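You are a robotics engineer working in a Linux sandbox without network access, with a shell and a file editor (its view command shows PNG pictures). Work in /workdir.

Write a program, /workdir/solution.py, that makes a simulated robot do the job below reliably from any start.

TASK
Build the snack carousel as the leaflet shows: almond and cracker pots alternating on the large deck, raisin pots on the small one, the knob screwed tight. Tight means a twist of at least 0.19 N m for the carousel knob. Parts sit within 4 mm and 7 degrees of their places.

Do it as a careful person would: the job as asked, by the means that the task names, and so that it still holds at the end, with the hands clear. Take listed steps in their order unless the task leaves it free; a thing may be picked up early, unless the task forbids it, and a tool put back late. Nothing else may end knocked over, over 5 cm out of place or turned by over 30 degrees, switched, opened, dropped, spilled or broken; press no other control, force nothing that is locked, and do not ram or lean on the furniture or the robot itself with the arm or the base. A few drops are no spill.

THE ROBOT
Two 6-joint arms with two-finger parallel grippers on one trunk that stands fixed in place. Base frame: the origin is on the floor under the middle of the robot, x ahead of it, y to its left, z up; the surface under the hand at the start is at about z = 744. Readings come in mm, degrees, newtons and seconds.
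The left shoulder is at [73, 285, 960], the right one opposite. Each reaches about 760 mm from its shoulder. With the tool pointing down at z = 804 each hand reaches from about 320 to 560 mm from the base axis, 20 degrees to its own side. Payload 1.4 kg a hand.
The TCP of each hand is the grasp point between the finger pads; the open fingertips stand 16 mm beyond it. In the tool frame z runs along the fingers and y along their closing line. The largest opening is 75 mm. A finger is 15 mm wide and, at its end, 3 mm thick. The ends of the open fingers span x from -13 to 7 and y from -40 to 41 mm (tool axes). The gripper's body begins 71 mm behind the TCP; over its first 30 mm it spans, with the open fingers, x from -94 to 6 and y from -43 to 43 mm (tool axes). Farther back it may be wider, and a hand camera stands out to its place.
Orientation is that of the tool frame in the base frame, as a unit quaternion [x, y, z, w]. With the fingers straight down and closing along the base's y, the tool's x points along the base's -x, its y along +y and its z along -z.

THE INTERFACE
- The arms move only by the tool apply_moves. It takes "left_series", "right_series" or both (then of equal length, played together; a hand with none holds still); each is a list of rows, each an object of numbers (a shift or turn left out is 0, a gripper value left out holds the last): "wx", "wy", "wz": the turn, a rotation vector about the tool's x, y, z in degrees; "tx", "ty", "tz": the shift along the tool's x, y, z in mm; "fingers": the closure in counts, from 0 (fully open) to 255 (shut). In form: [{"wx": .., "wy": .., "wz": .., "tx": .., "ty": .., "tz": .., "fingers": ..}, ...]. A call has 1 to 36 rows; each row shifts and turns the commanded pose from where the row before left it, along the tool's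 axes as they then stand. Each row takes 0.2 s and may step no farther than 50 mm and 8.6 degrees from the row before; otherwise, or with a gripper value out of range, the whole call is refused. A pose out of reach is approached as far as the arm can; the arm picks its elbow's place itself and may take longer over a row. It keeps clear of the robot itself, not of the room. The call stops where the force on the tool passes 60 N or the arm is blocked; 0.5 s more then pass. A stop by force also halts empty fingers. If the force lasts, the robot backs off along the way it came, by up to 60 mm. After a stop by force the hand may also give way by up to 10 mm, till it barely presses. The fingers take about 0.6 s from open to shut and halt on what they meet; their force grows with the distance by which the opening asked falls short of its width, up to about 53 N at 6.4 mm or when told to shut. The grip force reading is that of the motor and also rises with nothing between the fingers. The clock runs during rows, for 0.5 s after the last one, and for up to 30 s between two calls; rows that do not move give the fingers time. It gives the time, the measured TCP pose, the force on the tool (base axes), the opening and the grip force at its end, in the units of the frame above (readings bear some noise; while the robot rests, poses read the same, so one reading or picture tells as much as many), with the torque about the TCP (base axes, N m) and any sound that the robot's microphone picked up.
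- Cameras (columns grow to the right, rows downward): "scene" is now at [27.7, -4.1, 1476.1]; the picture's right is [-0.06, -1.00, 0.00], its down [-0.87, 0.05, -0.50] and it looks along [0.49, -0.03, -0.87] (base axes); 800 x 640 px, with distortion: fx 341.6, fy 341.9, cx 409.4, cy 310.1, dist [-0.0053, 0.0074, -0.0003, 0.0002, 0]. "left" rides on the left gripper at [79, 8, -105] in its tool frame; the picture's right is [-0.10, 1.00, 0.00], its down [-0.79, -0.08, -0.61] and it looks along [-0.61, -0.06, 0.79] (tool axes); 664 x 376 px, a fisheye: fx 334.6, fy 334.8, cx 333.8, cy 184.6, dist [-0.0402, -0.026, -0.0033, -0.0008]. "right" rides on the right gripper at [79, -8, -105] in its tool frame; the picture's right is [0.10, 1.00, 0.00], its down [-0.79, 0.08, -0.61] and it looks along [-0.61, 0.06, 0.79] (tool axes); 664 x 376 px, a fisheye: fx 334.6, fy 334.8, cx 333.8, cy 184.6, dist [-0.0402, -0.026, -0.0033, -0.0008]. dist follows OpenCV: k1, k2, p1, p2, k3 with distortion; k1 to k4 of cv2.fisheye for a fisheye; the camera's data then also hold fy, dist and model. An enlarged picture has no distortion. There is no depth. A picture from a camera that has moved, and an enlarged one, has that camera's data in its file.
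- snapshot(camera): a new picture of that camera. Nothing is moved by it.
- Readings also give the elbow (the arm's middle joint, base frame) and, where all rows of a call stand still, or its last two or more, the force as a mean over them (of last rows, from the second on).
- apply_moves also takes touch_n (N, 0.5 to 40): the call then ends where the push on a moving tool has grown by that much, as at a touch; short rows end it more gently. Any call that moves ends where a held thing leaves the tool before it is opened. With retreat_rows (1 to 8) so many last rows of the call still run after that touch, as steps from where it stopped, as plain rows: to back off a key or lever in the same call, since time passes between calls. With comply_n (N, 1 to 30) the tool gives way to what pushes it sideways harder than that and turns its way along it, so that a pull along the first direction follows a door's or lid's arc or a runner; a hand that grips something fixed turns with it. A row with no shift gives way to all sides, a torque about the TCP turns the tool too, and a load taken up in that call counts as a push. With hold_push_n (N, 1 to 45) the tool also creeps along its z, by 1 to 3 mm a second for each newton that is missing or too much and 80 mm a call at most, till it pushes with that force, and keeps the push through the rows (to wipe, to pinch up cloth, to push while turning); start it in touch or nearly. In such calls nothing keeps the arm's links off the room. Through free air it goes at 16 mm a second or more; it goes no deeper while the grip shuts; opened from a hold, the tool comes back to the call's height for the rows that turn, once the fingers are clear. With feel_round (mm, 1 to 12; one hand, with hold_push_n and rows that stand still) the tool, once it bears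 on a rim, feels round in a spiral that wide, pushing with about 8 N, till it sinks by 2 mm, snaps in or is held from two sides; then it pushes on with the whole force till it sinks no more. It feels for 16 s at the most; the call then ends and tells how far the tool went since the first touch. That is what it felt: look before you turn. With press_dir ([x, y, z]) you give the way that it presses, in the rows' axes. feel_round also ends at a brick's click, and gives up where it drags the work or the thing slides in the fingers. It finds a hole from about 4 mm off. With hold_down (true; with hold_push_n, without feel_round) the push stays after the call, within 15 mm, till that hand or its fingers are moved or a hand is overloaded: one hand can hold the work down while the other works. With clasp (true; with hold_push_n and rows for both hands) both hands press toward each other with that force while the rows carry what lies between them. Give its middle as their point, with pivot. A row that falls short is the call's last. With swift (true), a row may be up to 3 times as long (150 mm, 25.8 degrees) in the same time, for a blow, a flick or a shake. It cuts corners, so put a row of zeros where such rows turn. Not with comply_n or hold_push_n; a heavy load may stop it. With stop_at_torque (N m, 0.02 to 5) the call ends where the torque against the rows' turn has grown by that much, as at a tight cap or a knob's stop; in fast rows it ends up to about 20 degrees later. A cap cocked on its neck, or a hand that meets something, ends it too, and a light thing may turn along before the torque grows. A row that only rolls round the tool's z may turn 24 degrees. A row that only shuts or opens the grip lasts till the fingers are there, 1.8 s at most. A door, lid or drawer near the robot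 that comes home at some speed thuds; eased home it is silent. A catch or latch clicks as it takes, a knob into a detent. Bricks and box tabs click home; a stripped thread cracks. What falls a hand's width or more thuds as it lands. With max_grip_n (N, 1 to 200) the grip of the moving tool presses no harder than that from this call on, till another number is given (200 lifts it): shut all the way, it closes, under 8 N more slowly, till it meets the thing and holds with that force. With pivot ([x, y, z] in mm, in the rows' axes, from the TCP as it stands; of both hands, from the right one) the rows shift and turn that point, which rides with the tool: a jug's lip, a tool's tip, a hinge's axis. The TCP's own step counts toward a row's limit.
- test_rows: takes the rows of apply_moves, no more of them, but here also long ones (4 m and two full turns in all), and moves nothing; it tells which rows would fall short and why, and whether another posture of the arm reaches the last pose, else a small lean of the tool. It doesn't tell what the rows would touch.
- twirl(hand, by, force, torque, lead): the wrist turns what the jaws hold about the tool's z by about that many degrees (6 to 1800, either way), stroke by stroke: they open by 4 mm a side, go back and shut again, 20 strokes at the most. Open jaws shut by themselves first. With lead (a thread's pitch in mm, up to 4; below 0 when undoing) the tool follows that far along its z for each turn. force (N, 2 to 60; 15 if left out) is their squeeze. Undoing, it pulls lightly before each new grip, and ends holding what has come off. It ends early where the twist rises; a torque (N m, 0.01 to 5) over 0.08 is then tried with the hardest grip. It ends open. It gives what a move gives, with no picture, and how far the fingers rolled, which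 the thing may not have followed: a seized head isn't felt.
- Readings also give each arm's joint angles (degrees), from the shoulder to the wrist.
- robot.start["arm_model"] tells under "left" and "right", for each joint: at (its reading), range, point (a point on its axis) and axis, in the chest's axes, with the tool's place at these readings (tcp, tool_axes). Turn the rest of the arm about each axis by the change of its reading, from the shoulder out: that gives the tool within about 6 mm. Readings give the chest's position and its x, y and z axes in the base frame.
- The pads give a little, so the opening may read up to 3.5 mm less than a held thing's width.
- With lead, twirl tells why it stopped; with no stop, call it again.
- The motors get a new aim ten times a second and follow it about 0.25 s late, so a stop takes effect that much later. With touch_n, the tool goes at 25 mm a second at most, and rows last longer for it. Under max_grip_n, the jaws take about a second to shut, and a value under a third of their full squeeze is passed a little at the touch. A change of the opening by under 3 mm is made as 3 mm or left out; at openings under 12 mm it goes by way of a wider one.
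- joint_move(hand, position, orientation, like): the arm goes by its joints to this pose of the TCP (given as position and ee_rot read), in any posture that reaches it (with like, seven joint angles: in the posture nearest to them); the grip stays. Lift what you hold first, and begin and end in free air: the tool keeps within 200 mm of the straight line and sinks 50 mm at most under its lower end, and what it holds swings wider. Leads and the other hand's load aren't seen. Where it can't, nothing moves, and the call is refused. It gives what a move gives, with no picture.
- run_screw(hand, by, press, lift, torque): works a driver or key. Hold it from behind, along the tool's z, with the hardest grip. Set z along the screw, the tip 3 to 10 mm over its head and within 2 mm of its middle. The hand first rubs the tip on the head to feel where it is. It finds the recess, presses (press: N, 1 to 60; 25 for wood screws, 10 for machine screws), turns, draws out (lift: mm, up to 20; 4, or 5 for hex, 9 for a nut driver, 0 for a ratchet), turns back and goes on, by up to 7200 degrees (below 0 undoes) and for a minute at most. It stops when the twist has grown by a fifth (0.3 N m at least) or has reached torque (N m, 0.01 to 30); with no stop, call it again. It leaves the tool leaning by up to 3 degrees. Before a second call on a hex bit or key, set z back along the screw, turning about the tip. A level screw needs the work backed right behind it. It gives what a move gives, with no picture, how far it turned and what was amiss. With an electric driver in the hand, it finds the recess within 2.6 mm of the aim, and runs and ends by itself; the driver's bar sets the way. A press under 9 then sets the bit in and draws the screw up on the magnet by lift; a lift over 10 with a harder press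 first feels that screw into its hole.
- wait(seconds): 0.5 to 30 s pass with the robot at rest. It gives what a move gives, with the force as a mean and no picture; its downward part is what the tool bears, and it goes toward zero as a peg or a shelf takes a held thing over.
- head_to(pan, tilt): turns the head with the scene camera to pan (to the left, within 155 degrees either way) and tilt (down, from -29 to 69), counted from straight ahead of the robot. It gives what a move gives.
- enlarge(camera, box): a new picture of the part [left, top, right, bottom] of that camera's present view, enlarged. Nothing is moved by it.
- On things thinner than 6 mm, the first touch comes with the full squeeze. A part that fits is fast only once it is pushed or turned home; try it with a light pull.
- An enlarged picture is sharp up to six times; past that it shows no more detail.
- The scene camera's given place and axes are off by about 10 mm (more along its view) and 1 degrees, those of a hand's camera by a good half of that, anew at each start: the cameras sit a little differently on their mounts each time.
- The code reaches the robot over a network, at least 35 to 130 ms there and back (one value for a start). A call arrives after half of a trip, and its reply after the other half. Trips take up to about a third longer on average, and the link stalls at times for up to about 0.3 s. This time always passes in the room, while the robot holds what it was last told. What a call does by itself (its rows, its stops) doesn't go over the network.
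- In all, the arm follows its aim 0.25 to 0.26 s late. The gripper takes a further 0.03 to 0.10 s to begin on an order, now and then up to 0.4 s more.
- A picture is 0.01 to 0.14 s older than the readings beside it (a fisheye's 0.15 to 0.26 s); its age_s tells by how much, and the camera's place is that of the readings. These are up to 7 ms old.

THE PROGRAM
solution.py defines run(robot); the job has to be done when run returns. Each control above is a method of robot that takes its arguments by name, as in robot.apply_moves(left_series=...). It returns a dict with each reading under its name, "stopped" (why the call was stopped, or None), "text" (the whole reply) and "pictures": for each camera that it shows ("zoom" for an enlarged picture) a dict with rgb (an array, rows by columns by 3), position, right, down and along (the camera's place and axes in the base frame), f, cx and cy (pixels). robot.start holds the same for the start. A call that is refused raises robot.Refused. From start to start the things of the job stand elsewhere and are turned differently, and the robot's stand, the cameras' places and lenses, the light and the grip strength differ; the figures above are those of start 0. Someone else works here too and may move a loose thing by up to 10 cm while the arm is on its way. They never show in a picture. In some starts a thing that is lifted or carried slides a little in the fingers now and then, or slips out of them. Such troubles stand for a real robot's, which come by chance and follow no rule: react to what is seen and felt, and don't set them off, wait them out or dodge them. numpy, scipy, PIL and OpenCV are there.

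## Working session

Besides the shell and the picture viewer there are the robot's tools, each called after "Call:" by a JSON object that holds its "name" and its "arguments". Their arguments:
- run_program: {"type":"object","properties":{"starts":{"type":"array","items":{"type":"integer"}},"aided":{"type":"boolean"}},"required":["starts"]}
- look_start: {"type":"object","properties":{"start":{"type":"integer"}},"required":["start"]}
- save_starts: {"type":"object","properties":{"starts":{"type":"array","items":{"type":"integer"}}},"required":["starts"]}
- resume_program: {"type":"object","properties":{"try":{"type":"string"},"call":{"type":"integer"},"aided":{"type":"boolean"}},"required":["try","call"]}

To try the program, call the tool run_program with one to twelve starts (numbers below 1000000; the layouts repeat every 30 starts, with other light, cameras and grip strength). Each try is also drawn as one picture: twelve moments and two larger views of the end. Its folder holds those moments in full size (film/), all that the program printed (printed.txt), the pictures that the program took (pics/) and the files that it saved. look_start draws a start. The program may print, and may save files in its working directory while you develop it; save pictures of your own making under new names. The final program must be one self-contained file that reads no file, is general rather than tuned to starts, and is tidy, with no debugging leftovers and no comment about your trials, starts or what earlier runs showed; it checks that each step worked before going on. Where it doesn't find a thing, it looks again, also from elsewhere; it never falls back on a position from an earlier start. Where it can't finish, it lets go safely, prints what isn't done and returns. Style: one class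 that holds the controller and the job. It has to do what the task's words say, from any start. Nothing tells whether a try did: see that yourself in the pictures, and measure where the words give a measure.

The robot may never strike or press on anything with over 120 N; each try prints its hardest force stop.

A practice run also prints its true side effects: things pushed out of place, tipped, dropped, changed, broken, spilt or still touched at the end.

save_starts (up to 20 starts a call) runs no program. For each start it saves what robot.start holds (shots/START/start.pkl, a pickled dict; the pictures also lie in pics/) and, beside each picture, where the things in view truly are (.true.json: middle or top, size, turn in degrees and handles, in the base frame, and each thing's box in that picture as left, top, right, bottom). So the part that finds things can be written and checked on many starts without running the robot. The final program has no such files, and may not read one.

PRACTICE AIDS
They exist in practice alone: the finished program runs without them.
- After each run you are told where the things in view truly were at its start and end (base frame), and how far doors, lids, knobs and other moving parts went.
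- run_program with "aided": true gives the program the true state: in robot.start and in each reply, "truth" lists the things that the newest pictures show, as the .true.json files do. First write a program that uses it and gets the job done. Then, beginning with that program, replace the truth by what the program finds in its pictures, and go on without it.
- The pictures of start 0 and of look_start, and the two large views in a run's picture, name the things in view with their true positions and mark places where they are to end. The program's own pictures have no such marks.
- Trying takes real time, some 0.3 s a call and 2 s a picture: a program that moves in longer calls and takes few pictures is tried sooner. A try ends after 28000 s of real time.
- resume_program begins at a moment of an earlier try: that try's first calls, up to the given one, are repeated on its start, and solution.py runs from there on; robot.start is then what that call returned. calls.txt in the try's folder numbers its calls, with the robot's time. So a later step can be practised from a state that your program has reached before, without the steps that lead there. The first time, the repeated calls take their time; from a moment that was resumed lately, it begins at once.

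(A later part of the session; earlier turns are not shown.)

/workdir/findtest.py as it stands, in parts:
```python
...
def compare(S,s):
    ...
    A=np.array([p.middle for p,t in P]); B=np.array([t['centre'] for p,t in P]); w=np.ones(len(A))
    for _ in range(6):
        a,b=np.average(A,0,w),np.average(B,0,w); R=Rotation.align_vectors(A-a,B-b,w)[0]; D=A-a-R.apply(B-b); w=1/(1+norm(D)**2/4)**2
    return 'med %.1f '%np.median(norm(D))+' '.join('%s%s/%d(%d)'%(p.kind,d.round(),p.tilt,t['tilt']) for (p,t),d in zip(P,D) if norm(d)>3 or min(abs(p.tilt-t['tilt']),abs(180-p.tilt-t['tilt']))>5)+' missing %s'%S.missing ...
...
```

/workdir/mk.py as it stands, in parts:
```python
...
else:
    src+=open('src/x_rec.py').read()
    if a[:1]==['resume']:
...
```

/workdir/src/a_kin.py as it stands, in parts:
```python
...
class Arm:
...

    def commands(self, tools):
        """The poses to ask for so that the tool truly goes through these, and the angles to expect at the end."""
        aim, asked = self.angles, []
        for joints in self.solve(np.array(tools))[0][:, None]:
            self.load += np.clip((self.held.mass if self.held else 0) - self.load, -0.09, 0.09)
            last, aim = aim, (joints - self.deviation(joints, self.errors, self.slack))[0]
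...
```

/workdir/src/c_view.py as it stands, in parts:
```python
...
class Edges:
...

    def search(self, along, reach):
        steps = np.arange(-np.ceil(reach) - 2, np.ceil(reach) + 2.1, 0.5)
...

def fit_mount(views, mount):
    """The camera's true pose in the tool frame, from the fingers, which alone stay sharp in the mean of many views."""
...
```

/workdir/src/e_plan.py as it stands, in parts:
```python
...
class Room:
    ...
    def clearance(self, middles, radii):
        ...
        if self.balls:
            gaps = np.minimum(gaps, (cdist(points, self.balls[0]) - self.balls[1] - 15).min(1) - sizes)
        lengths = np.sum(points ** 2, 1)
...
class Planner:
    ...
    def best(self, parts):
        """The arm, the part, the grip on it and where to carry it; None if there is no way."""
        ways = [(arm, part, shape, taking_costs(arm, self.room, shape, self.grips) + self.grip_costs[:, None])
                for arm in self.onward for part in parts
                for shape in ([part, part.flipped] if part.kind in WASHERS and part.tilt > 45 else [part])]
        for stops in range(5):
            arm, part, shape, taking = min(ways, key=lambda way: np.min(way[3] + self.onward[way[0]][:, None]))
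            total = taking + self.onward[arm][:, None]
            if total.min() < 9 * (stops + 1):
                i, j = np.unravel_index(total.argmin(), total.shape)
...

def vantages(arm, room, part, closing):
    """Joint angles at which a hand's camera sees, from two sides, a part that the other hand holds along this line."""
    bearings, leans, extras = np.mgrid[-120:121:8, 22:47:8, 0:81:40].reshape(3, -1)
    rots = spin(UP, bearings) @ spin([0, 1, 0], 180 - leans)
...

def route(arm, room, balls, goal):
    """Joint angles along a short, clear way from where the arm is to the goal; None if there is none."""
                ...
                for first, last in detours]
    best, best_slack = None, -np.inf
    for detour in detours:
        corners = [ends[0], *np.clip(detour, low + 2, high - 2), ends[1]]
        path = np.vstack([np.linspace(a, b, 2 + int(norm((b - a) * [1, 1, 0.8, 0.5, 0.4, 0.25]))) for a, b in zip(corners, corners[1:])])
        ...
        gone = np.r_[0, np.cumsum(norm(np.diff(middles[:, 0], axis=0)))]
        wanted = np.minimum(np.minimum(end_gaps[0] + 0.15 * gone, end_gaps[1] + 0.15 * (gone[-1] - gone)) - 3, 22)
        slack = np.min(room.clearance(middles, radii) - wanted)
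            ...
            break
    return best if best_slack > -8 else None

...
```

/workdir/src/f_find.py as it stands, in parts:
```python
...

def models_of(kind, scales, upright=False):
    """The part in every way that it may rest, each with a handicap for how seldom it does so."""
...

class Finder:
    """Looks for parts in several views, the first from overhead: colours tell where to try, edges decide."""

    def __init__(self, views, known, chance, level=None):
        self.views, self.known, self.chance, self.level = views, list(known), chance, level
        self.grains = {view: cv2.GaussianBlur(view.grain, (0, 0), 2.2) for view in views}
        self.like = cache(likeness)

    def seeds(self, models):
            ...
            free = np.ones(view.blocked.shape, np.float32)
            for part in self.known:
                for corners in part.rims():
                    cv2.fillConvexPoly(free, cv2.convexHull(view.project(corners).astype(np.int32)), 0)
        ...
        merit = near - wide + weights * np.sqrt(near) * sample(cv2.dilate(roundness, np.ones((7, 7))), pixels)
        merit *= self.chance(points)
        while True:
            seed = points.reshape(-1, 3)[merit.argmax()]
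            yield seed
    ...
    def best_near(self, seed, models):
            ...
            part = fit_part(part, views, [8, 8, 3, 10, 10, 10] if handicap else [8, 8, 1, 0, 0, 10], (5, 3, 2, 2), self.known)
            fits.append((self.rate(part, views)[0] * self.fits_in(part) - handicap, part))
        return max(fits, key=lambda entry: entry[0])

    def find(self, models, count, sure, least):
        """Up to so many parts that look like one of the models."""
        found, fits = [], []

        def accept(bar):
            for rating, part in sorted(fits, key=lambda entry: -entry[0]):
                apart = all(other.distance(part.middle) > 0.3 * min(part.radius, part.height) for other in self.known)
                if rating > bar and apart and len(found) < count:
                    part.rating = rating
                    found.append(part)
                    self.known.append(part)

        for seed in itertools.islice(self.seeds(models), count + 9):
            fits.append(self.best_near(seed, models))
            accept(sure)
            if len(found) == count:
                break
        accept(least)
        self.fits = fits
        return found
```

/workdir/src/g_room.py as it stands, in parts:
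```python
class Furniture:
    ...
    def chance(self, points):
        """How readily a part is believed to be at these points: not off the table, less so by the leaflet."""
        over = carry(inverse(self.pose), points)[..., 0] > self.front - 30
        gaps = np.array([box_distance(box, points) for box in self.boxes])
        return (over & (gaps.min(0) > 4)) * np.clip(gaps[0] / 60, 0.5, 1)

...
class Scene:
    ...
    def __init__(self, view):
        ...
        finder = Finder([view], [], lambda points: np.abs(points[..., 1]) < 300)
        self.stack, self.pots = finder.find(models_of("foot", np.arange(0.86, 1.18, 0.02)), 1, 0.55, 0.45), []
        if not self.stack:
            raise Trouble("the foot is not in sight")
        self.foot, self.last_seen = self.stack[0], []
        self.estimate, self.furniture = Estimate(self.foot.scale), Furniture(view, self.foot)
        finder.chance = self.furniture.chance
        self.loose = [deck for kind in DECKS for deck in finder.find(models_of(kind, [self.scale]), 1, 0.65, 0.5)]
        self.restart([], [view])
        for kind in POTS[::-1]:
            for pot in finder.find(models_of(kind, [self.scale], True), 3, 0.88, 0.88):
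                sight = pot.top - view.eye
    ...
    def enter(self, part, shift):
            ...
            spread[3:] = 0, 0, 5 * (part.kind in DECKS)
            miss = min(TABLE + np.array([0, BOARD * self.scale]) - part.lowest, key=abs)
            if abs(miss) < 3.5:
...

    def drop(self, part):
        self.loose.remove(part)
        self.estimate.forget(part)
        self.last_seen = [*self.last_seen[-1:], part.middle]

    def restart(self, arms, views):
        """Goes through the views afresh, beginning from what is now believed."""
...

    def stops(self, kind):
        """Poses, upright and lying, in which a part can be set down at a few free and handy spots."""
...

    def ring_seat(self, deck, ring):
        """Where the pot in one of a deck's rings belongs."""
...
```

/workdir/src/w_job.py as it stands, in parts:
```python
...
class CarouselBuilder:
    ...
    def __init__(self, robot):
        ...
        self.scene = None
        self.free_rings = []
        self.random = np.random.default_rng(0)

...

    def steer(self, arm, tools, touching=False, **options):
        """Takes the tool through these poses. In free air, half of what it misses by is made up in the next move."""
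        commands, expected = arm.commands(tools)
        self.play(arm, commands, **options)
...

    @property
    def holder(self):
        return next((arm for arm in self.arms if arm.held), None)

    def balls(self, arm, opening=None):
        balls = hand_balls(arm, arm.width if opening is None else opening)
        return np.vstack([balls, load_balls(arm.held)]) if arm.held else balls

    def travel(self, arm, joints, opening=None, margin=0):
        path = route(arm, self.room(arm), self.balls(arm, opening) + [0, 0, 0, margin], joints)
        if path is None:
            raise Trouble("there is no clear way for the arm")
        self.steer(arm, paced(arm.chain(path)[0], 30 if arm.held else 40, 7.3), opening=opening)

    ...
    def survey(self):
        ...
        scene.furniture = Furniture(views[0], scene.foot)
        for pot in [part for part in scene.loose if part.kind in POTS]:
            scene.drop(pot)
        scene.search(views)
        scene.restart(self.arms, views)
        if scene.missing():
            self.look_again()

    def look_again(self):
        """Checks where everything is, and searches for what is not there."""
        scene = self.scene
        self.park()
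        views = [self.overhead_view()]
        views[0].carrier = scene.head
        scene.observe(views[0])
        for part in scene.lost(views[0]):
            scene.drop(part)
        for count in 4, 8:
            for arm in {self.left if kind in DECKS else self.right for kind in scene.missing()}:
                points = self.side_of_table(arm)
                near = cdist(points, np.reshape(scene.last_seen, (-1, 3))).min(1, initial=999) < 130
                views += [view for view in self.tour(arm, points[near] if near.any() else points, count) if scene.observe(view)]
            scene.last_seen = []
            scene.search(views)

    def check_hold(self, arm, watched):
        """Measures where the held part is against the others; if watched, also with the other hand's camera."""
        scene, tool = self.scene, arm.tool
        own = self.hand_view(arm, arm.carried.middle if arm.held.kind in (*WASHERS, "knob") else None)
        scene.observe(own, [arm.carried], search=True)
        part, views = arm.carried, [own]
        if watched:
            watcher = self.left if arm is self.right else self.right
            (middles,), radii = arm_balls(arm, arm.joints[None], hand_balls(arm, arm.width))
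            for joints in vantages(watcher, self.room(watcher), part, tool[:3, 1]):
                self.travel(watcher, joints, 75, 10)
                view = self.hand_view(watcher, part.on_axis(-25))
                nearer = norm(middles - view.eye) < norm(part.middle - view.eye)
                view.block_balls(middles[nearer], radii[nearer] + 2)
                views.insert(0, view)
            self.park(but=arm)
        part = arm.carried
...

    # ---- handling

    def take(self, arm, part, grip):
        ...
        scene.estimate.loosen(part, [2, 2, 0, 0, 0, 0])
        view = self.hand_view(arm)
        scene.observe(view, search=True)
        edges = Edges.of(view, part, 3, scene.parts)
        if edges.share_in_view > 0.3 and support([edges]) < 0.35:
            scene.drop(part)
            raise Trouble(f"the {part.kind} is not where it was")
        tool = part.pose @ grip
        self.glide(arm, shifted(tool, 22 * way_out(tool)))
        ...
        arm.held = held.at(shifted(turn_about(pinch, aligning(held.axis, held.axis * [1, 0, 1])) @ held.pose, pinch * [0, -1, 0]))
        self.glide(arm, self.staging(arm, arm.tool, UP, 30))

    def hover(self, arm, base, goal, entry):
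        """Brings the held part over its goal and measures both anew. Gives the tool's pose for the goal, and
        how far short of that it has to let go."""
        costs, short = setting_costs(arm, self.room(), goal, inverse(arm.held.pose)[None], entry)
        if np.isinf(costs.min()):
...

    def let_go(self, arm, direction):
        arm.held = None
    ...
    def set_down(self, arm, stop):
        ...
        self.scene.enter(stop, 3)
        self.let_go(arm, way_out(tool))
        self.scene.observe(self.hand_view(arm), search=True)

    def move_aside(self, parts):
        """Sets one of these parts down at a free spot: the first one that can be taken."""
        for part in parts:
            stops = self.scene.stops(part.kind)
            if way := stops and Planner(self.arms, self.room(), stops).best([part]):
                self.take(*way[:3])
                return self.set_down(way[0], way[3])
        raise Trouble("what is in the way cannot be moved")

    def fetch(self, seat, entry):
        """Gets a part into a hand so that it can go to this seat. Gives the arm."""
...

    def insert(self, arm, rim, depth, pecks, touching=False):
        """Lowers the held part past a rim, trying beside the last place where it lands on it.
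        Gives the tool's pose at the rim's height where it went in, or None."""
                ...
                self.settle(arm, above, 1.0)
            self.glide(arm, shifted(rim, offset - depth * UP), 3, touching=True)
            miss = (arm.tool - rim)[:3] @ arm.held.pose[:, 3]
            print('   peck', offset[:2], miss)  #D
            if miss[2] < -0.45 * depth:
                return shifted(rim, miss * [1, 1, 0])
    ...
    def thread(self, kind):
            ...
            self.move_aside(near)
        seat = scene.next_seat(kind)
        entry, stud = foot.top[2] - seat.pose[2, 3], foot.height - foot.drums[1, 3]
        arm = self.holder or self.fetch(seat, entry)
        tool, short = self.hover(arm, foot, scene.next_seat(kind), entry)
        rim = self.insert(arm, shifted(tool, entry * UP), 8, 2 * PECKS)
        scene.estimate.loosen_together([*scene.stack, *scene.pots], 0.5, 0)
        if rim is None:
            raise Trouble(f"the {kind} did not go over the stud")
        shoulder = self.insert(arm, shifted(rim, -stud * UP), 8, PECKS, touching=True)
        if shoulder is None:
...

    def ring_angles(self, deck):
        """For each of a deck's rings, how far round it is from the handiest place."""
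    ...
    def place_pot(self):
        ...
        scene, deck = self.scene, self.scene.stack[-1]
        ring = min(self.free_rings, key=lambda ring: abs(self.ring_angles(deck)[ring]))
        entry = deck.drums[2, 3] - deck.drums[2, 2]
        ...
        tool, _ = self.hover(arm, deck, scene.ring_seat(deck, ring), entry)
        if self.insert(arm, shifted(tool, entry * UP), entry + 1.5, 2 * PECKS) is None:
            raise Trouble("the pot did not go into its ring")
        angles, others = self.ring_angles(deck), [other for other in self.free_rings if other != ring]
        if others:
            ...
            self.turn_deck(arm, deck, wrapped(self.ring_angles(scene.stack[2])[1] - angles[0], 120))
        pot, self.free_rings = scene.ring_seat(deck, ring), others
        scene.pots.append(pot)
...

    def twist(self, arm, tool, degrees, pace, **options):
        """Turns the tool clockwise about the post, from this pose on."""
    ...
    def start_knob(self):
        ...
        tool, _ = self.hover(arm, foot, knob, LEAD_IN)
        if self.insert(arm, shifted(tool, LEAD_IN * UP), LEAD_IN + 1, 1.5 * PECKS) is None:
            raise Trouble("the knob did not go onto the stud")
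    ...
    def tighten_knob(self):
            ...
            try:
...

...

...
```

View /workdir/m.png

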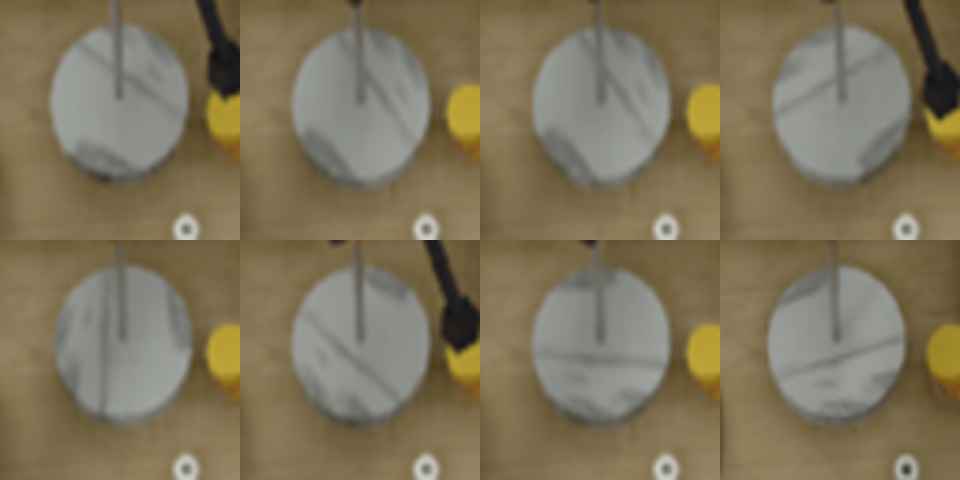

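```bash
cd /workdir && cat > t.py <<'E'
from ed import edit
edit('a_kin.py',
'''    def commands(self, tools):
        """The poses to ask for so that the tool truly goes through these, and the angles to expect at the end."""
        aim, asked = self.angles, []
''','''    def commands(self, tools, press=0):
        """The poses to ask for so that the tool truly goes through these, pressing down with so many newtons,
        and the angles to expect at the end."""
        aim, asked, rate = self.angles, [], 0.3 if press or self.load < 0 else 0.09
''',
'''np.clip((self.held.mass if self.held else 0) - self.load, -0.09, 0.09)''','''np.clip((self.held.mass if self.held else 0) - press / 9.81 - self.load, -rate, rate)''')
edit('c_view.py','''def fit_mount(''','''def find_slide(part, tool, views, others):
    """A copy of a held part, slid and tipped between the pads to where the views show its edges."""
    grid = np.mgrid[-15:16, -15:16].T
    shifts, tried = grid @ tool[:3, [0, 2]].T, []
    grains = [cv2.GaussianBlur(view.grain * (view.blocked == 0)[..., None], (0, 0), 0.6 * view.pixels_per_mm(part.middle))
              for view in views]
    for tip in np.linspace(-30, 30, 61 if part.kind in DECKS else 25):
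        tipped = part.at(turn_about(carry(tool, 8 * UP), spin(tool[:3, 1], tip)) @ part.pose)
        merit = -0.015 * len(views) * np.hypot(norm(grid) / 10, tip / 20)
        for view, grain in zip(views, grains):
            edges = Edges.of(view, tipped, 0, others, 7)
            if len(edges.points):
                pixels = edges.pixels + np.tensordot(shifts, edges.flow, (2, 1))
                agreement = np.einsum("ijpk,pk,p->ij", sample(grain, pixels), doubled(edges.normals), edges.trust)
                merit += (0.2 * agreement + 0.8 * ndimage.maximum_filter(agreement, 3)) / (edges.trust.sum() + 8)
        tried.append((merit.max(), shifted(tipped.pose, shifts.reshape(-1, 3)[merit.argmax()])))
    return part.at(max(tried, key=lambda entry: entry[0])[1])


def fit_mount(''')
edit('e_plan.py','self.balls[1] - 15','self.balls[1] - 35','0:81:40]','0:121:30]',
'''taking_costs(arm, self.room, shape, self.grips) + self.grip_costs[:, None])''','''taking_costs(arm, self.room, shape, self.grips) + self.grip_costs[:, None]
                 + norm(part.middle - (self.seat or part).middle) / 400)''',
'''if total.min() < 9 * (stops + 1):''','''if total.min() < 10 * (stops + 1):''',
'''def route(''','''def low_way(arm, room, balls, ends):
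    """Joint angles that carry a part as low over the table, and as far from its edge, as is practical."""
    tools = arm.chain(ends)[0]
    start, end = (tools @ arm.held.pose)[:, :3, 3]
    count = 3 + int(max(norm((end - start)[:2]) / 16, np.abs(ends[1] - ends[0]).max() / 8))
    tools = arm.chain(np.linspace(*ends, count))[0]
    heights, sides = np.arange(TABLE + 18, max(start[2], end[2], TABLE + 110) + 50, 14), np.arange(-4, 5) * 24
    places = (np.linspace(start, end, count)[:, None, None] * [1, 1, 0] + heights[:, None] * UP
              + sides[:, None, None] * unit(np.cross(UP, end - start)))

    def solve(stations, points):
        rots = tools[stations, :3, :3]
        return arm.solve(frame(rots, points - rots @ arm.held.pose[:3, 3]).reshape(-1, 4, 4))

    joints, leeway = solve(np.arange(count)[:, None, None], places)
    clearance, points = np.full(len(joints), -10.0), places.reshape(-1, 3)
    clearance[leeway > -1] = room.clearance(*arm_balls(arm, joints[leeway > -1], balls[::-2]))
    from_edge = -box_distance(room.floors[0], points * [1, 1, 0] + (TABLE - 120) * UP)
    costs = (4 + (points[:, 2] - TABLE) / 30 - from_edge / 40 + np.maximum(18 - clearance, 0) ** 2).reshape(places.shape[:3])
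    moves = np.mgrid[-1:2, -1:2, -1:2].T.transpose(2, 1, 0, 3)
    cell, goal = (np.array([i, 4, np.abs(heights - point[2]).argmin()]) for i, point in ((0, start), (count - 1, end)))
    to_go = np.full(costs.shape, 1e9)
    for _ in range(sum(costs.shape) * 2):
        to_go = ndimage.grey_erosion(to_go, structure=-3 * norm(moves), mode="constant", cval=1e9) + costs
        to_go[tuple(goal)] = 0
    cells, to_go = [cell], np.pad(to_go, 1, constant_values=1e9)
    while (cell != goal).any():
        cell = min(cell + moves.reshape(-1, 3), key=lambda near: to_go[tuple(near + 1)] + 3 * norm(near - cells[-1]))
        cells.append(cell)
    cells = np.array(cells).T
    path = np.vstack([ends[0], solve(cells[0], places[tuple(cells)])[0][1:-1], ends[1]])
    return (path[:-2] + 2 * path[1:-1] + path[2:]) / 4


def route(''',
'''    best, best_slack = None, -np.inf
    for detour in detours:
''','''    best, best_slack = None, -np.inf
    for detour, gap in [(low_way(arm, room, balls, ends), 10)] * bool(arm.held) if False else ([(low_way(arm, room, balls, ends), 10)] if arm.held else []) + [(detour, 22) for detour in detours]:
''',
'''[(low_way(arm, room, balls, ends), 10)] * bool(arm.held) if False else ''','',
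'''- 3, 22)''','''- 3, gap)''',
'''    return best if best_slack''','''    if arm.held and gap > 10 or best_slack < 0: print('   route gap', gap, 'slack %.1f' % best_slack, end_gaps)  #D
    return best if best_slack''')
edit('f_find.py',
('def models_of','class Finder'),'''def models_of(kind, scales, levels, upright=False):
    """The part in every way that it may rest at these heights, each with a handicap for how seldom it does so."""
    models = []
    for (tilt, handicap), scale in itertools.product({0: 0}.items() if upright else RESTS.get(kind, {0: 0}).items(), scales):
        flat = tilt % 180 == 0
        turns = np.arange(0, 360 / (len(DRUMS[kind]) - 2), 5) if kind in DECKS else [0] if flat else np.arange(0, 360, 30 if tilt > 60 else 45)
        for turn, level in itertools.product(turns, levels[:1] if tilt % 90 else levels):
            part = Part(kind, frame(spin(UP, turn) @ spin([0, 1, 0], tilt)), scale)
            models.append((part.at(shifted(part.pose, (level - part.lowest) * UP)), handicap))
    return models


''',
'''    def __init__(self, views, known, chance, level=None):
        self.views, self.known, self.chance, self.level = views, list(known), chance, level
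''','''    def __init__(self, views, known, chance, level=None):
        self.views, self.known, self.chance, self.level = views, list(known), chance, level
        self.bases = []  # Known parts that others may lie on.
''',
'''            for part in self.known:
                for corners''','''            for part in set(self.known) - set(self.bases):
                for corners''',
'''        merit *= self.chance(points)
        while True:
''','''        chance = self.chance(points)
        merit = np.where(chance > 0, merit * chance, -1)
        while merit.max() > -1:
''',
'''            fits.append((self.rate(part, views)[0] * self.fits_in(part) - handicap, part))
''','''            whole = np.all(self.chance(0.8 * np.vstack(list(part.rims())) + 0.2 * part.middle) > 0)
            fits.append((self.rate(part, views)[0] * self.fits_in(part) * whole - handicap, part))
''',
('    def find(self',None),'''    def find(self, models, count, sure, least):
        """Up to so many parts that look like one of the models, with their ratings."""
        found, fits = {}, []

        def accept(bar):
            for rating, part in sorted(fits, key=lambda entry: -entry[0]):
                apart = all(other.distance(part.middle) > 0.3 * min(part.radius, part.height) for other in self.known)
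                if rating > bar and apart and len(found) < count:
                    found[part] = rating
                    self.known.append(part)

        for seed in itertools.islice(self.seeds(models), count + 9):
            fits.append(self.best_near(seed, models))
            accept(sure)
            if len(found) == count:
                break
        accept(least)
        print('  find', models[0][0].kind, ' '.join('%.2f/%d%s' % (r, p.tilt, '*' * (p in found)) for r, p in fits if r > 0.5))  #D
        return found


''')
edit('g_room.py',
'''self.stack, self.pots = finder.find(models_of("foot", np.arange(0.86, 1.18, 0.02)), 1, 0.55, 0.45), []''',
'''self.stack, self.pots = list(finder.find(models_of("foot", np.arange(0.86, 1.18, 0.02), [TABLE]), 1, 0.55, 0.45)), []''',
'''models_of(kind, [self.scale]), 1, 0.65''','''models_of(kind, [self.scale], self.levels[1:]), 1, 0.65''',
'''models_of(kind, [self.scale], True)''','''models_of(kind, [self.scale], self.levels, True)''',
'''[..., 0] > self.front - 30''','''[..., 0] > self.front - 60''',
'''(gaps.min(0) > 4)''','''(gaps.min(0) > -3)''',
'''    @property
    def parts(self):''','''    @property
    def levels(self):
        return TABLE + np.array([0, BOARD * self.scale])

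    @property
    def carousel(self):
        return [*self.stack, *self.pots]

    @property
    def parts(self):''',
'''min(TABLE + np.array([0, BOARD * self.scale]) - part''','''min(self.levels - part''',
('    def drop(self','    def restart'),'''    def drop(self, part):
        next(group for group in (self.loose, self.pots, self.stack) if part in group).remove(part)
        self.estimate.forget(part)
        self.last_seen[part.kind] = part.middle

''',
'''self.stack[0], []
        self.estimate,''','''self.stack[0], {}
        self.estimate,''',
('    def search(self','    def stops'),'''    def follow_carousel(self, view):
        """Finds the carousel anew in a view from overhead, if it is not where it was."""
        def fit():
            return support([Edges.of(view, part, 3, self.parts) for part in self.carousel])

        for shift in 10, 50, 50:
            if fit() < 0.4:
                self.estimate.loosen_together(self.carousel, shift, shift / 3)
                self.estimate.observe(view, self.carousel, self.parts, (5, 3, 2, 2), search=True)

    def perches(self):
        """The radius and the heights of each floor of the carousel that a stray part may lie on."""
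        decks = [part for part in self.stack if part.kind in DECKS]
        return [(deck.radius, deck.pose[2, 3] + deck.drums[2, 2:4]) for deck in decks] or [
            (self.foot.radius, TABLE + self.foot.drums[:1, 3])]

    def search(self, views):
        """Looks for the missing parts in these views, of which the first is from overhead. Gives the doubtful finds."""
        for view in views:
            view.pose = view.carrier.camera(view)[0]
            match_white(view, views[0])
        finder, ratings, foot = Finder(views, self.parts, None), {}, self.foot
        for least, kind in itertools.product((SURE, 0.72, 0.6), COUNTS):
            floors = [(self.furniture.chance, self.furniture.level, [], self.levels)]
            if kind in self.last_seen and norm((self.last_seen[kind] - foot.top)[:2]) < 170:
                floors += [(lambda points, reach=radius + 25: norm((points - foot.top)[..., :2]) < reach, None, self.stack, levels)
                           for radius, levels in self.perches()]
            for finder.chance, finder.level, finder.bases, levels in floors:
                if kind in self.missing():
                    found = finder.find(models_of(kind, [self.scale], levels), self.missing()[kind], SURE, least)
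                    self.loose += found
                    ratings |= found
        for part in ratings:
            self.enter(part, 2)
        return [part for part, rating in ratings.items() if rating < SURE]

''',
'''    def ring_seat(self''','''    def free_rings(self, deck):
        return [ring for ring in range(len(deck.drums) - 2)
                if all(norm(pot.middle - self.ring_seat(deck, ring).middle) > 25 for pot in self.pots)]

    def ring_seat(self''')
edit('w_job.py',
'''        self.free_rings = []
''','',
'''touching=False, **options):
        """Takes the tool''','''touching=False, press=0, **options):
        """Takes the tool''','''arm.commands(tools)''','''arm.commands(tools, press)''',
'''30 if arm.held else 40''','''20 if arm.held else 40''',
('        for pot in [part for part in scene.loose if','    def check_hold'),'''        for pot in [part for part in scene.loose if part.kind in POTS]:
            scene.drop(pot)
        scene.last_seen.clear()
        for part in scene.search(views):
            scene.drop(part)
        scene.restart(self.arms, views)
        self.hunt(views)

    def hunt(self, views):
        """Searches for the missing parts: round where they were last seen, then everywhere, then at doubtful finds."""
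        scene = self.scene
        for reach, count in (120, 4), (999, 7), (60, 3):
            for arm in self.arms:
                kinds = [kind for kind in scene.missing() if (kind in DECKS) == (arm is self.left)]
                places = np.reshape([scene.last_seen[kind] for kind in kinds if kind in scene.last_seen], (-1, 3))
                points = level_grid(TABLE + 25, 30).reshape(-1, 3)
                points = points[cdist(points[:, :2], places[:, :2]).min(1, initial=999) < reach]
                if kinds:
                    points = points if reach < 999 and len(points) else self.side_of_table(arm)
                    views += [view for view in self.tour(arm, points, count + len(places)) if scene.observe(view, search=True)]
            doubtful = scene.search(views) if scene.missing() else []
            if not scene.missing() and (reach < 999 or not doubtful):
                return
            for part in doubtful if count > 3 else ():
                scene.drop(part)

    def look_again(self):
        """Checks where everything is, and searches for what is not there."""
        scene = self.scene
        self.park()
        view = self.overhead_view()
        view.carrier, view.pose = scene.head, scene.head.pose
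        scene.follow_carousel(view)
        scene.observe(view)
        for part in scene.lost(view):
            scene.drop(part)
        self.hunt([view])

    def look(self, arm):
        """Takes a view from an empty hand, and forgets the loose parts that it shows to be gone."""
        view = self.hand_view(arm)
        if self.scene.observe(view, search=True):
            for part in self.scene.lost(view):
                print('   lost', part.kind, part.middle)  #D
                self.scene.drop(part)
        return view

    def confirm(self, arm, part, seat):
        """Checks, if need be from several sides, that a part that was let go sits at its seat."""
        scene, views = self.scene, [self.look(arm)]
        for bar in 0.6, 0.45:
            found = [Edges.of(view, part, 3, scene.parts) for view in views]
            off = norm(part.pose[:3, 3] - seat().pose[:3, 3])
            print('   sits %.2f off %.1f tilt %.1f' % (support(found), off, part.tilt))  #D
            if support(found) > bar and off < 4 and part.tilt < 6:
                return
            if len(views) == 1:
                scene.estimate.loosen(part, [1, 1, 1, 2, 2, 4])
                points = np.vstack(list(part.rims()))
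                views += [view for view in self.tour(arm, points, 3, (0, 45)) if scene.observe(view, search=True)]
        scene.drop(part)
        raise Trouble(f"the {part.kind} does not sit at its place")

''',
('    def check_hold','    # ---- handling'),'''    def watch(self, arm):
        """Views of what this arm holds, from the other hand's camera."""
        watcher, part, views = self.left if arm is self.right else self.right, arm.carried, []
        (middles,), radii = arm_balls(arm, arm.joints[None], hand_balls(arm, arm.width))
        for joints in vantages(watcher, self.room(watcher), part, arm.tool[:3, 1], 1 if part.kind in POTS else 2):
            with contextlib.suppress(Trouble):
                self.travel(watcher, joints, 75, 10)
                views.append(view := self.hand_view(watcher, part.middle - 25 * UP))
                nearer = norm(middles - view.eye) < norm(part.middle - view.eye)
                view.block_balls(middles[nearer], radii[nearer] + 2)
        self.park(but=arm)
        return views

    def check_hold(self, arm, watched):
        """Measures where the held part is against the others; if watched, also with the other hand's camera."""
        scene, estimate = self.scene, self.scene.estimate
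        own = self.hand_view(arm, arm.carried.middle if watched and arm.held.kind in (*WASHERS, "knob") else None)
        views = [*(self.watch(arm) if watched else []), own]
        if not any([scene.observe(view, [arm.carried], search=True) for view in views]) and watched:
            raise Trouble("the carousel is not where it was")
        for view in views:
            view.pose, view.slopes = view.carrier.camera(view)
        part = find_slide(arm.carried, arm.tool, views, scene.parts)
        modes = np.diag([1.5, 0.4, 1.5, 0.8, 3, 0.8]) @ np.kron(np.eye(2), arm.tool[:3, :3].T)
        estimate.enter_held(part, own, np.vstack([modes, np.r_[0, 0, 0, 4 * part.axis]]))
        seen = [estimate.observe(view, [part], scene.parts, (5, 3, 2, 2), search=True) for view in views]
        self.robot.held(self, views, part, arm, seen)  #D
        estimate.forget(part)
        if any(seen):
            arm.held = part.at(inverse(arm.tool) @ part.pose)

''',
'''        view = self.hand_view(arm)
        scene.observe(view, search=True)
        edges = Edges.of(view, part, 3, scene.parts)
        if edges.share_in_view > 0.3 and support([edges]) < 0.35:
            scene.drop(part)
            raise Trouble(f"the {part.kind} is not where it was")
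''','''        missing = scene.missing()
        edges = Edges.of(self.look(arm), part, 3, scene.parts)
        if part in scene.loose and edges.share_in_view > 0.3 and support([edges]) < 0.42:
            scene.drop(part)
        if scene.missing() != missing:
            raise Trouble("something is not where it was")
''',
'''self.staging(arm, arm.tool, UP, 30))

    def hover''','''self.staging(arm, arm.tool, UP, 22))

    def hover''',
('        costs, short = setting_costs(arm, self.room(), goal','    def let_go'),'''        goal_on_base = inverse(base.pose) @ goal.pose
        for _ in range(3):
            held = arm.held
            costs, short = setting_costs(arm, self.room(), goal, inverse(held.pose)[None], entry)
            if np.isinf(costs.min()):
                raise Trouble(f"the {goal.kind} cannot be set there as it is held")
            relative = goal_on_base @ frame(spin(UP, AROUND[costs.argmin()]))
            tool = base.pose @ relative @ inverse(held.pose)
            self.come_to(arm, tool, UP, entry + 20)
            self.glide(arm, shifted(tool, (entry + 18) * UP))
            self.check_hold(arm, base is not goal)
            if angle_between(held.axis, arm.held.axis) < 8:
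                break
        return base.pose @ relative @ inverse(arm.held.pose), short.flat[costs.argmin()]

''',
'''        self.let_go(arm, way_out(tool))
        self.scene.observe(self.hand_view(arm), search=True)
''','''        self.let_go(arm, way_out(tool))
        self.look(arm)
        if stop not in self.scene.loose:
            raise Trouble(f"the {stop.kind} did not stay where it was set down")

    def put_away(self, arm):
        """Sets the held part down wherever that is easiest."""
        stops, room = self.scene.stops(arm.held.kind), self.room()
        costs = [taking_costs(arm, room, stop, inverse(arm.held.pose)[None]).min() + stop.tilt / 20 for stop in stops]
        if not np.isfinite(costs).any():
            raise Trouble(f"there is no place to set the {arm.held.kind} down")
        self.set_down(arm, stops[np.argmin(costs)])
''',
'''    def insert(self, arm, rim, depth, pecks, touching=False):
        """Lowers the held part past a rim, trying beside the last place where it lands on it.''','''    def insert(self, arm, rim, enough, pecks, touching=False):
        """Lowers the held part at least so far past a rim, and tries beside it when it lands on the rim.''',
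'''offset - depth * UP''','''offset - 9 * UP''','''-0.45 * depth''','''-enough''',
'''8, 2 * PECKS)''','''3.5, 2 * PECKS)''','''8, PECKS, touching''','''3.5, PECKS, touching''','''entry + 1.5, 2 * PECKS)''','''0.6 * entry, 2 * PECKS[:5])''',
'''LEAD_IN + 1, 1.5 * PECKS''','''LEAD_IN / 2, 1.5 * PECKS''',
'''[*scene.stack, *scene.pots]''','''scene.carousel''',
('        seat = scene.next_seat(kind)\n        seat.pose[:3, :3]','    def ring_angles'),'''        part = scene.next_seat(kind)
        part.pose[:3, :3] = spin(UP, bearing_of(arm.carried.pose[:3, 0]))
        on_foot = inverse(foot.pose) @ part.pose
        scene.stack.append(part)
        scene.estimate.enter(part, [0.3, 0.3, 0.4, 0.2, 0.2, 6 * (kind in DECKS)])
        scene.estimate.loosen_together(scene.carousel, 0.7, 0)
        self.let_go(arm, UP)
        self.confirm(arm, part, lambda: part.at(foot.pose @ on_foot))

''',
'''min(self.free_rings, key''','''min(scene.free_rings(deck), key''',
'''for other in self.free_rings if''','''for other in scene.free_rings(deck) if''',
('        pot, self.free_rings = ','    def twist'),'''        pot = scene.ring_seat(deck, ring)
        scene.pots.append(pot)
        scene.estimate.enter(pot, [1, 1, 1, 2, 2, 0])
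        scene.estimate.loosen_together(scene.carousel, 0.5, 0)
        scene.estimate.loosen_together(scene.riders(deck), 0, 4)
        self.let_go(arm, UP)
        self.confirm(arm, pot, lambda: scene.ring_seat(deck, ring))

''',
('        opening = opening_for(knob, 9)\n        self.park','    def recover'),'''        opening = opening_for(knob, 9)

        def tool(turned):
            return frame(spin(UP, -turned), knob.pose[:3, 3]) @ grip

        def look():
            scene.estimate.loosen(knob, [0, 0, 0.4, 0.2, 0.2, 0])
            scene.estimate.loosen_together(scene.carousel, 0.4, 0)
            scene.observe(self.hand_view(arm), search=True)

        self.park(but=arm)
        self.come_to(arm, tool(degrees), way_out(tool(degrees)), 25, opening)
        self.glide(arm, tool(degrees), 6)
        turned, stops = degrees, 0
        for stroke in range(int(3600 / degrees)):
            if stroke % 3 == 0:
                look()
            self.twist(arm, tool(turned), -turned, 7.3)
            if stroke % 3 == 0:
                look()
            self.settle(arm, tool(0), 1.0, 1)
            self.set_fingers(arm, 0, 5, max_grip_n=50)
            gap = knob.pose[2, 3] - foot.on_axis(foot.drums[1, 3])[2]
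            press = 20 if gap < 4.5 else 6 if stroke > 1 else 2
            self.steer(arm, [tool(0)] * (1 + press // 3), touching=True, press=press)
            start, stopped = arm.tool, None
            print('   pressed', press, difference(arm.tool, tool(0)), arm.torque * 100, arm.force)  #D
            try:
                self.twist(arm, tool(0), degrees, 4 if press > 10 else 7, touching=True, press=press, stop_at_torque=0.35)
            except Trouble as trouble:
                stopped = trouble
            turned = -turn_of((arm.tool @ inverse(start))[:3, :3])[2]
            print('   stroke %d gap %.1f w %.1f turned %.0f' % (stroke, gap, arm.width, turned), difference(arm.tool, tool(turned)), (arm.torque * 100), arm.force, str(stopped)[30:50])  #D
            if stopped and press > 10:
                stops += 1
                arm.load = 0
                self.steer(arm, [tool(turned - 4)] * 7, touching=True, press=press)
                for extra in range(-2, 14, 2):
                    self.steer(arm, [tool(turned + extra)], touching=True, press=press)
                    print('      extra', extra, difference(arm.tool, tool(turned)), arm.torque * 100, arm.force)  #D
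                    if arm.torque[2] > 0.5 + 0.2 * stops:
                        break
            self.steer(arm, [tool(turned)] * (1 + press // 3), touching=True)
            self.set_fingers(arm, opening)
            knob.pose = shifted(knob.pose, -turned / 360 * 1.5 * UP)
            if stops == 2:
                break
        self.glide(arm, self.staging(arm, arm.tool, way_out(arm.tool), 25))
        self.park()

''',
('    def recover','    def build'),'''    def recover(self, keep_hold):
        """After a mishap: gets the hands clear and looks where everything is."""
        for arm in self.arms:
            if arm.held and abs(arm.width + 1 - arm.held.girth) > 4:
                self.scene.last_seen[arm.held.kind] = arm.tool[:3, 3]
                arm.held, arm.load = None, 0
            if norm(arm.joints - PARKED) > 12:
                if not arm.held:
                    self.set_fingers(arm, arm.width + 11)
                self.glide(arm, self.staging(arm, arm.tool, UP, 20))
        self.park(but=self.holder)
        if self.holder and not keep_hold:
            self.put_away(self.holder)
        if not self.holder:
            self.look_again()

''',
'''                    if attempt:
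                        self.recover()
''','''                    if attempt or self.scene.missing():
                        self.recover(attempt % 2)
''','''range(5):
                print('STEP''','''range(6):
                print('STEP''')
edit('e_plan.py',('def vantages','def low_way'),'''def vantages(arm, room, part, closing, count):
    """Joint angles at which a hand's camera sees, from one or two sides, a part that the other hand holds along this line."""
    bearings, leans, extras = np.mgrid[-120:121:8, 14:47:8, 0:121:30].reshape(3, -1)
    rots = spin(UP, bearings) @ spin([0, 1, 0], 180 - leans)
    sights = arm.mount[:3, 3] + (200 + part.radius + extras)[:, None] * unit([-0.55, 0, 1])
    tools = frame(rots, part.middle - np.einsum("nij,nj->ni", rots, sights))
    costs = (strain(arm, room, hand_balls(arm, 75) + [0, 0, 0, 15], tools) + extras / 100 + abs(leans - 34) / 30
             + 2 * (rots[..., 1] @ closing) ** 2)
    if count == 2:
        costs = costs[:, None] + costs - np.clip(arm.kinematics.sign * (bearings - bearings[:, None]), 0, 50) / 16
    return arm.solve(tools[list(np.unravel_index(costs.argmin(), costs.shape))])[0] if np.isfinite(costs.min()) else []


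''')
edit('x_rec.py',('    def held(s,','    def keep'),'''    def held(s,x,views,part,arm,seen):
        h=part.at(inverse(arm.tool)@part.pose); t=''
        for view,ok in zip(views,seen):
            view.pose=view.carrier.camera(view)[0]; e=Edges.of(view,part,3,x.scene.parts); t+=' %d%s%.2f/%.1f'%(view.n,'-+'[ok],support([e]),e.share_in_view)
            s.views[view.n]=(view.pose,[(p.kind,p.pose.copy(),p.scale) for p in x.scene.parts+[part]],np.packbits(view.blocked))
        print('   hold'+t,h.middle-arm.held.middle,difference(h.pose,arm.held.pose)[3:])
''','rings=x.free_rings,','',"; x.free_rings=d['rings']",'','S.last_seen=[]','S.last_seen={}',"print(' '*1500); ","print('\\n'*1500); ",
"len(s.log)-1,l[:200])","len(s.log)-1,l[:90],r.get('left_position'),r.get('right_position'),s.t)")
E
python3 t.py && python3 mk.py && cat > t2.py <<'E'
from findtest import *
exec(open('src/x_rec.py').read())
run='runs/016_start19'
x,V=recorded(run); S=pickle.load(open(run+'/state.pkl','rb'))
for call,kind in((62,'bearing'),(98,'large deck'),(177,'almond pot')):
    restore(x,S['states'][call]); sc=x.scene
    if kind in POTS: seat=sc.ring_seat(sc.stack[-1],min(sc.free_rings(sc.stack[-1]),key=lambda r:abs(x.ring_angles(sc.stack[-1])[r]))); entry=6
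    else: seat=sc.next_seat(kind); entry=sc.foot.top[2]-seat.pose[2,3]
    parts=[p for p in sc.loose if p.kind==kind]
    for p in parts:
        arm,part,grip,target=Planner(x.arms,x.room(),sc.stops(kind),seat,entry).best([p])
        sc.loose.remove(part); arm.held=part.at(inverse(grip)); t0=x.staging(arm,part.pose@grip,UP,22); q=arm.solve(t0[None])[0]; arm.angles=(q-arm.deviation(q,arm.errors,0))[0]
        c,_=setting_costs(arm,x.room(),seat,grip[None],entry); t1=x.staging(arm,seat.pose@frame(spin(UP,AROUND[c.argmin()]))@grip,UP,entry+20)
        t=time.time(); path=route(arm,x.room(arm),x.balls(arm),arm.solve(t1[None])[0][0]); P=np.array(paced(arm.chain(path)[0],20,7.3))@arm.held.pose
        print('%.1fs'%(time.time()-t)); print(P[:,:3,3].T.round().astype(int)); arm.held=None; sc.loose.append(part)
E
export OMP_NUM_THREADS=1 OPENBLAS_NUM_THREADS=1; python3 t2.py; python3 findtest.py '017_start5'
```

```text
 plan right bearing [ 389. -211.  755.] tilt 0 lean 25 hold 2 cost 8.2 take 3.3 stops 0 seat
0.2s
[[ 392  398  405  411  417  422  423  417  409  402  400  404  413  426  444  459  466]
 [-205 -191 -175 -159 -145 -132 -118 -104  -90  -76  -62  -49  -38  -30  -26  -24  -23]
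 [ 823  829  836  844  855  868  881  891  901  911  923  936  949  958  962  961  960]]
 plan right large deck [360. 245. 770.] tilt 0 lean -60 hold 0 cost 4.2 take 3.6 stops 0 seat
0.2s
[[362 368 378 391 403 411 417 422 427 434 446 462 480 497 513 523 524 516 505 493 482 472 468 468]
 [238 224 211 202 193 182 168 155 142 130 121 116 114 110 105  94  79  62  46  30  15  -2 -16 -24]
 [772 774 783 795 807 820 834 848 861 875 887 897 906 915 925 938 950 954 955 955 955 956 958 960]]
 plan right almond pot [ 389. -392.  781.] tilt 0 lean 0 hold 0 cost 2.6 take 2.1 stops 0 seat
0.1s
[[ 395  407  414  414  415  415  416  416  417  417  418  418  417  409  398  387  377  373  374  381  392  398]
 [-387 -378 -362 -346 -330 -312 -293 -274 -255 -237 -219 -200 -181 -164 -150 -135 -120 -102  -83  -65  -56  -52]
 [ 782  785  790  801  811  814  814  814  813  807  801  800  800  801  806  812  814  814  814  813  811  810]]
 plan right almond pot [ 582. -435.  781.] tilt 0 lean -30 hold 0 cost 3.6 take 3.2 stops 0 seat
0.2s
[[ 575  562  544  526  510  496  486  477  468  456  440  425  423  427  425  426  428  423  415  406  398  390  381  375  377  386  394  398]
 [-434 -432 -430 -428 -424 -415 -399 -382 -364 -348 -338 -327 -309 -289 -270 -251 -232 -214 -196 -178 -161 -144 -127 -109  -90  -72  -58  -52]
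 [ 775  783  792  801  811  821  827  828  828  828  826  819  814  814  813  808  802  800  800  800  802  809  814  814  814  813  811  810]]
 plan right almond pot [ 499. -288.  782.] tilt 0 lean 0 hold 0 cost 2.5 take 2.0 stops 0 seat
0.1s
[[ 498  495  492  489  486  483  480  477  474  471  468  465  459  449  433  417  408  403  400  397  390  379  369  363  360  357  354  351  348  349  357  369  382
   393  398]
 [-284 -278 -271 -264 -257 -250 -243 -236 -229 -222 -215 -208 -202 -198 -196 -195 -190 -184 -177 -170 -165 -161 -157 -151 -144 -137 -130 -123 -116 -107  -95  -82  -68
   -57  -52]
 [ 772  772  772  772  772  772  772  772  772  772  772  772  772  772  772  772  772  772  772  772  772  772  772  772  772  772  774  778  786  797  806  812  813
   811  810]]
  find foot 0.68/0*
  find large deck 0.98/0*
  find small deck 0.88/0*
  find raisin pot 1.02/0* 1.02/0* 1.01/0*
  find cracker pot 0.94/0* 0.69/0 0.95/0* 0.55/0 0.60/0
  find almond pot 0.79/0 0.83/0 0.51/0 0.78/0 0.52/0 0.52/0
calib 7 8 1.0269316649411568
calib 11 19 1.0241483875388528
  find raisin pot 1.10/0* 1.17/0* 1.14/0*
  find cracker pot 1.04/16* 1.07/0* 1.09/0*
  find almond pot 0.61/99 0.97/19* 0.91/0* 0.94/0*
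  find bearing 0.95/0*
  find long spacer 0.87/90 0.85/90
  find short spacer 0.95/0*
  find knob 0.92/180*
  find collar 1.09/31*
  find long spacer 0.87/90* 0.85/90
  find long spacer 0.83/91 0.85/91
  find long spacer 
  find long spacer 0.83/91 0.85/91*
runs/017_start5 34s scale 1.0231 (1.0251) med 0.8  missing {}
[ 4.44  3.32  0.05 -0.1  -0.16 -0.07  0.14 -0.96  0.16  0.92  0.01  0.26  0.11 -0.07  0.63  0.84 -0.14 -0.47  0.01 -1.7   0.13 -0.07 -0.01]
[ 5.04  4.01  4.21 -0.   -0.03  0.17  0.11 -0.1   0.11  1.4   1.77  0.97  0.01  0.02  0.45  0.6  -0.13  0.4   0.12 -1.12  0.15 -0.25 -0.02]
```

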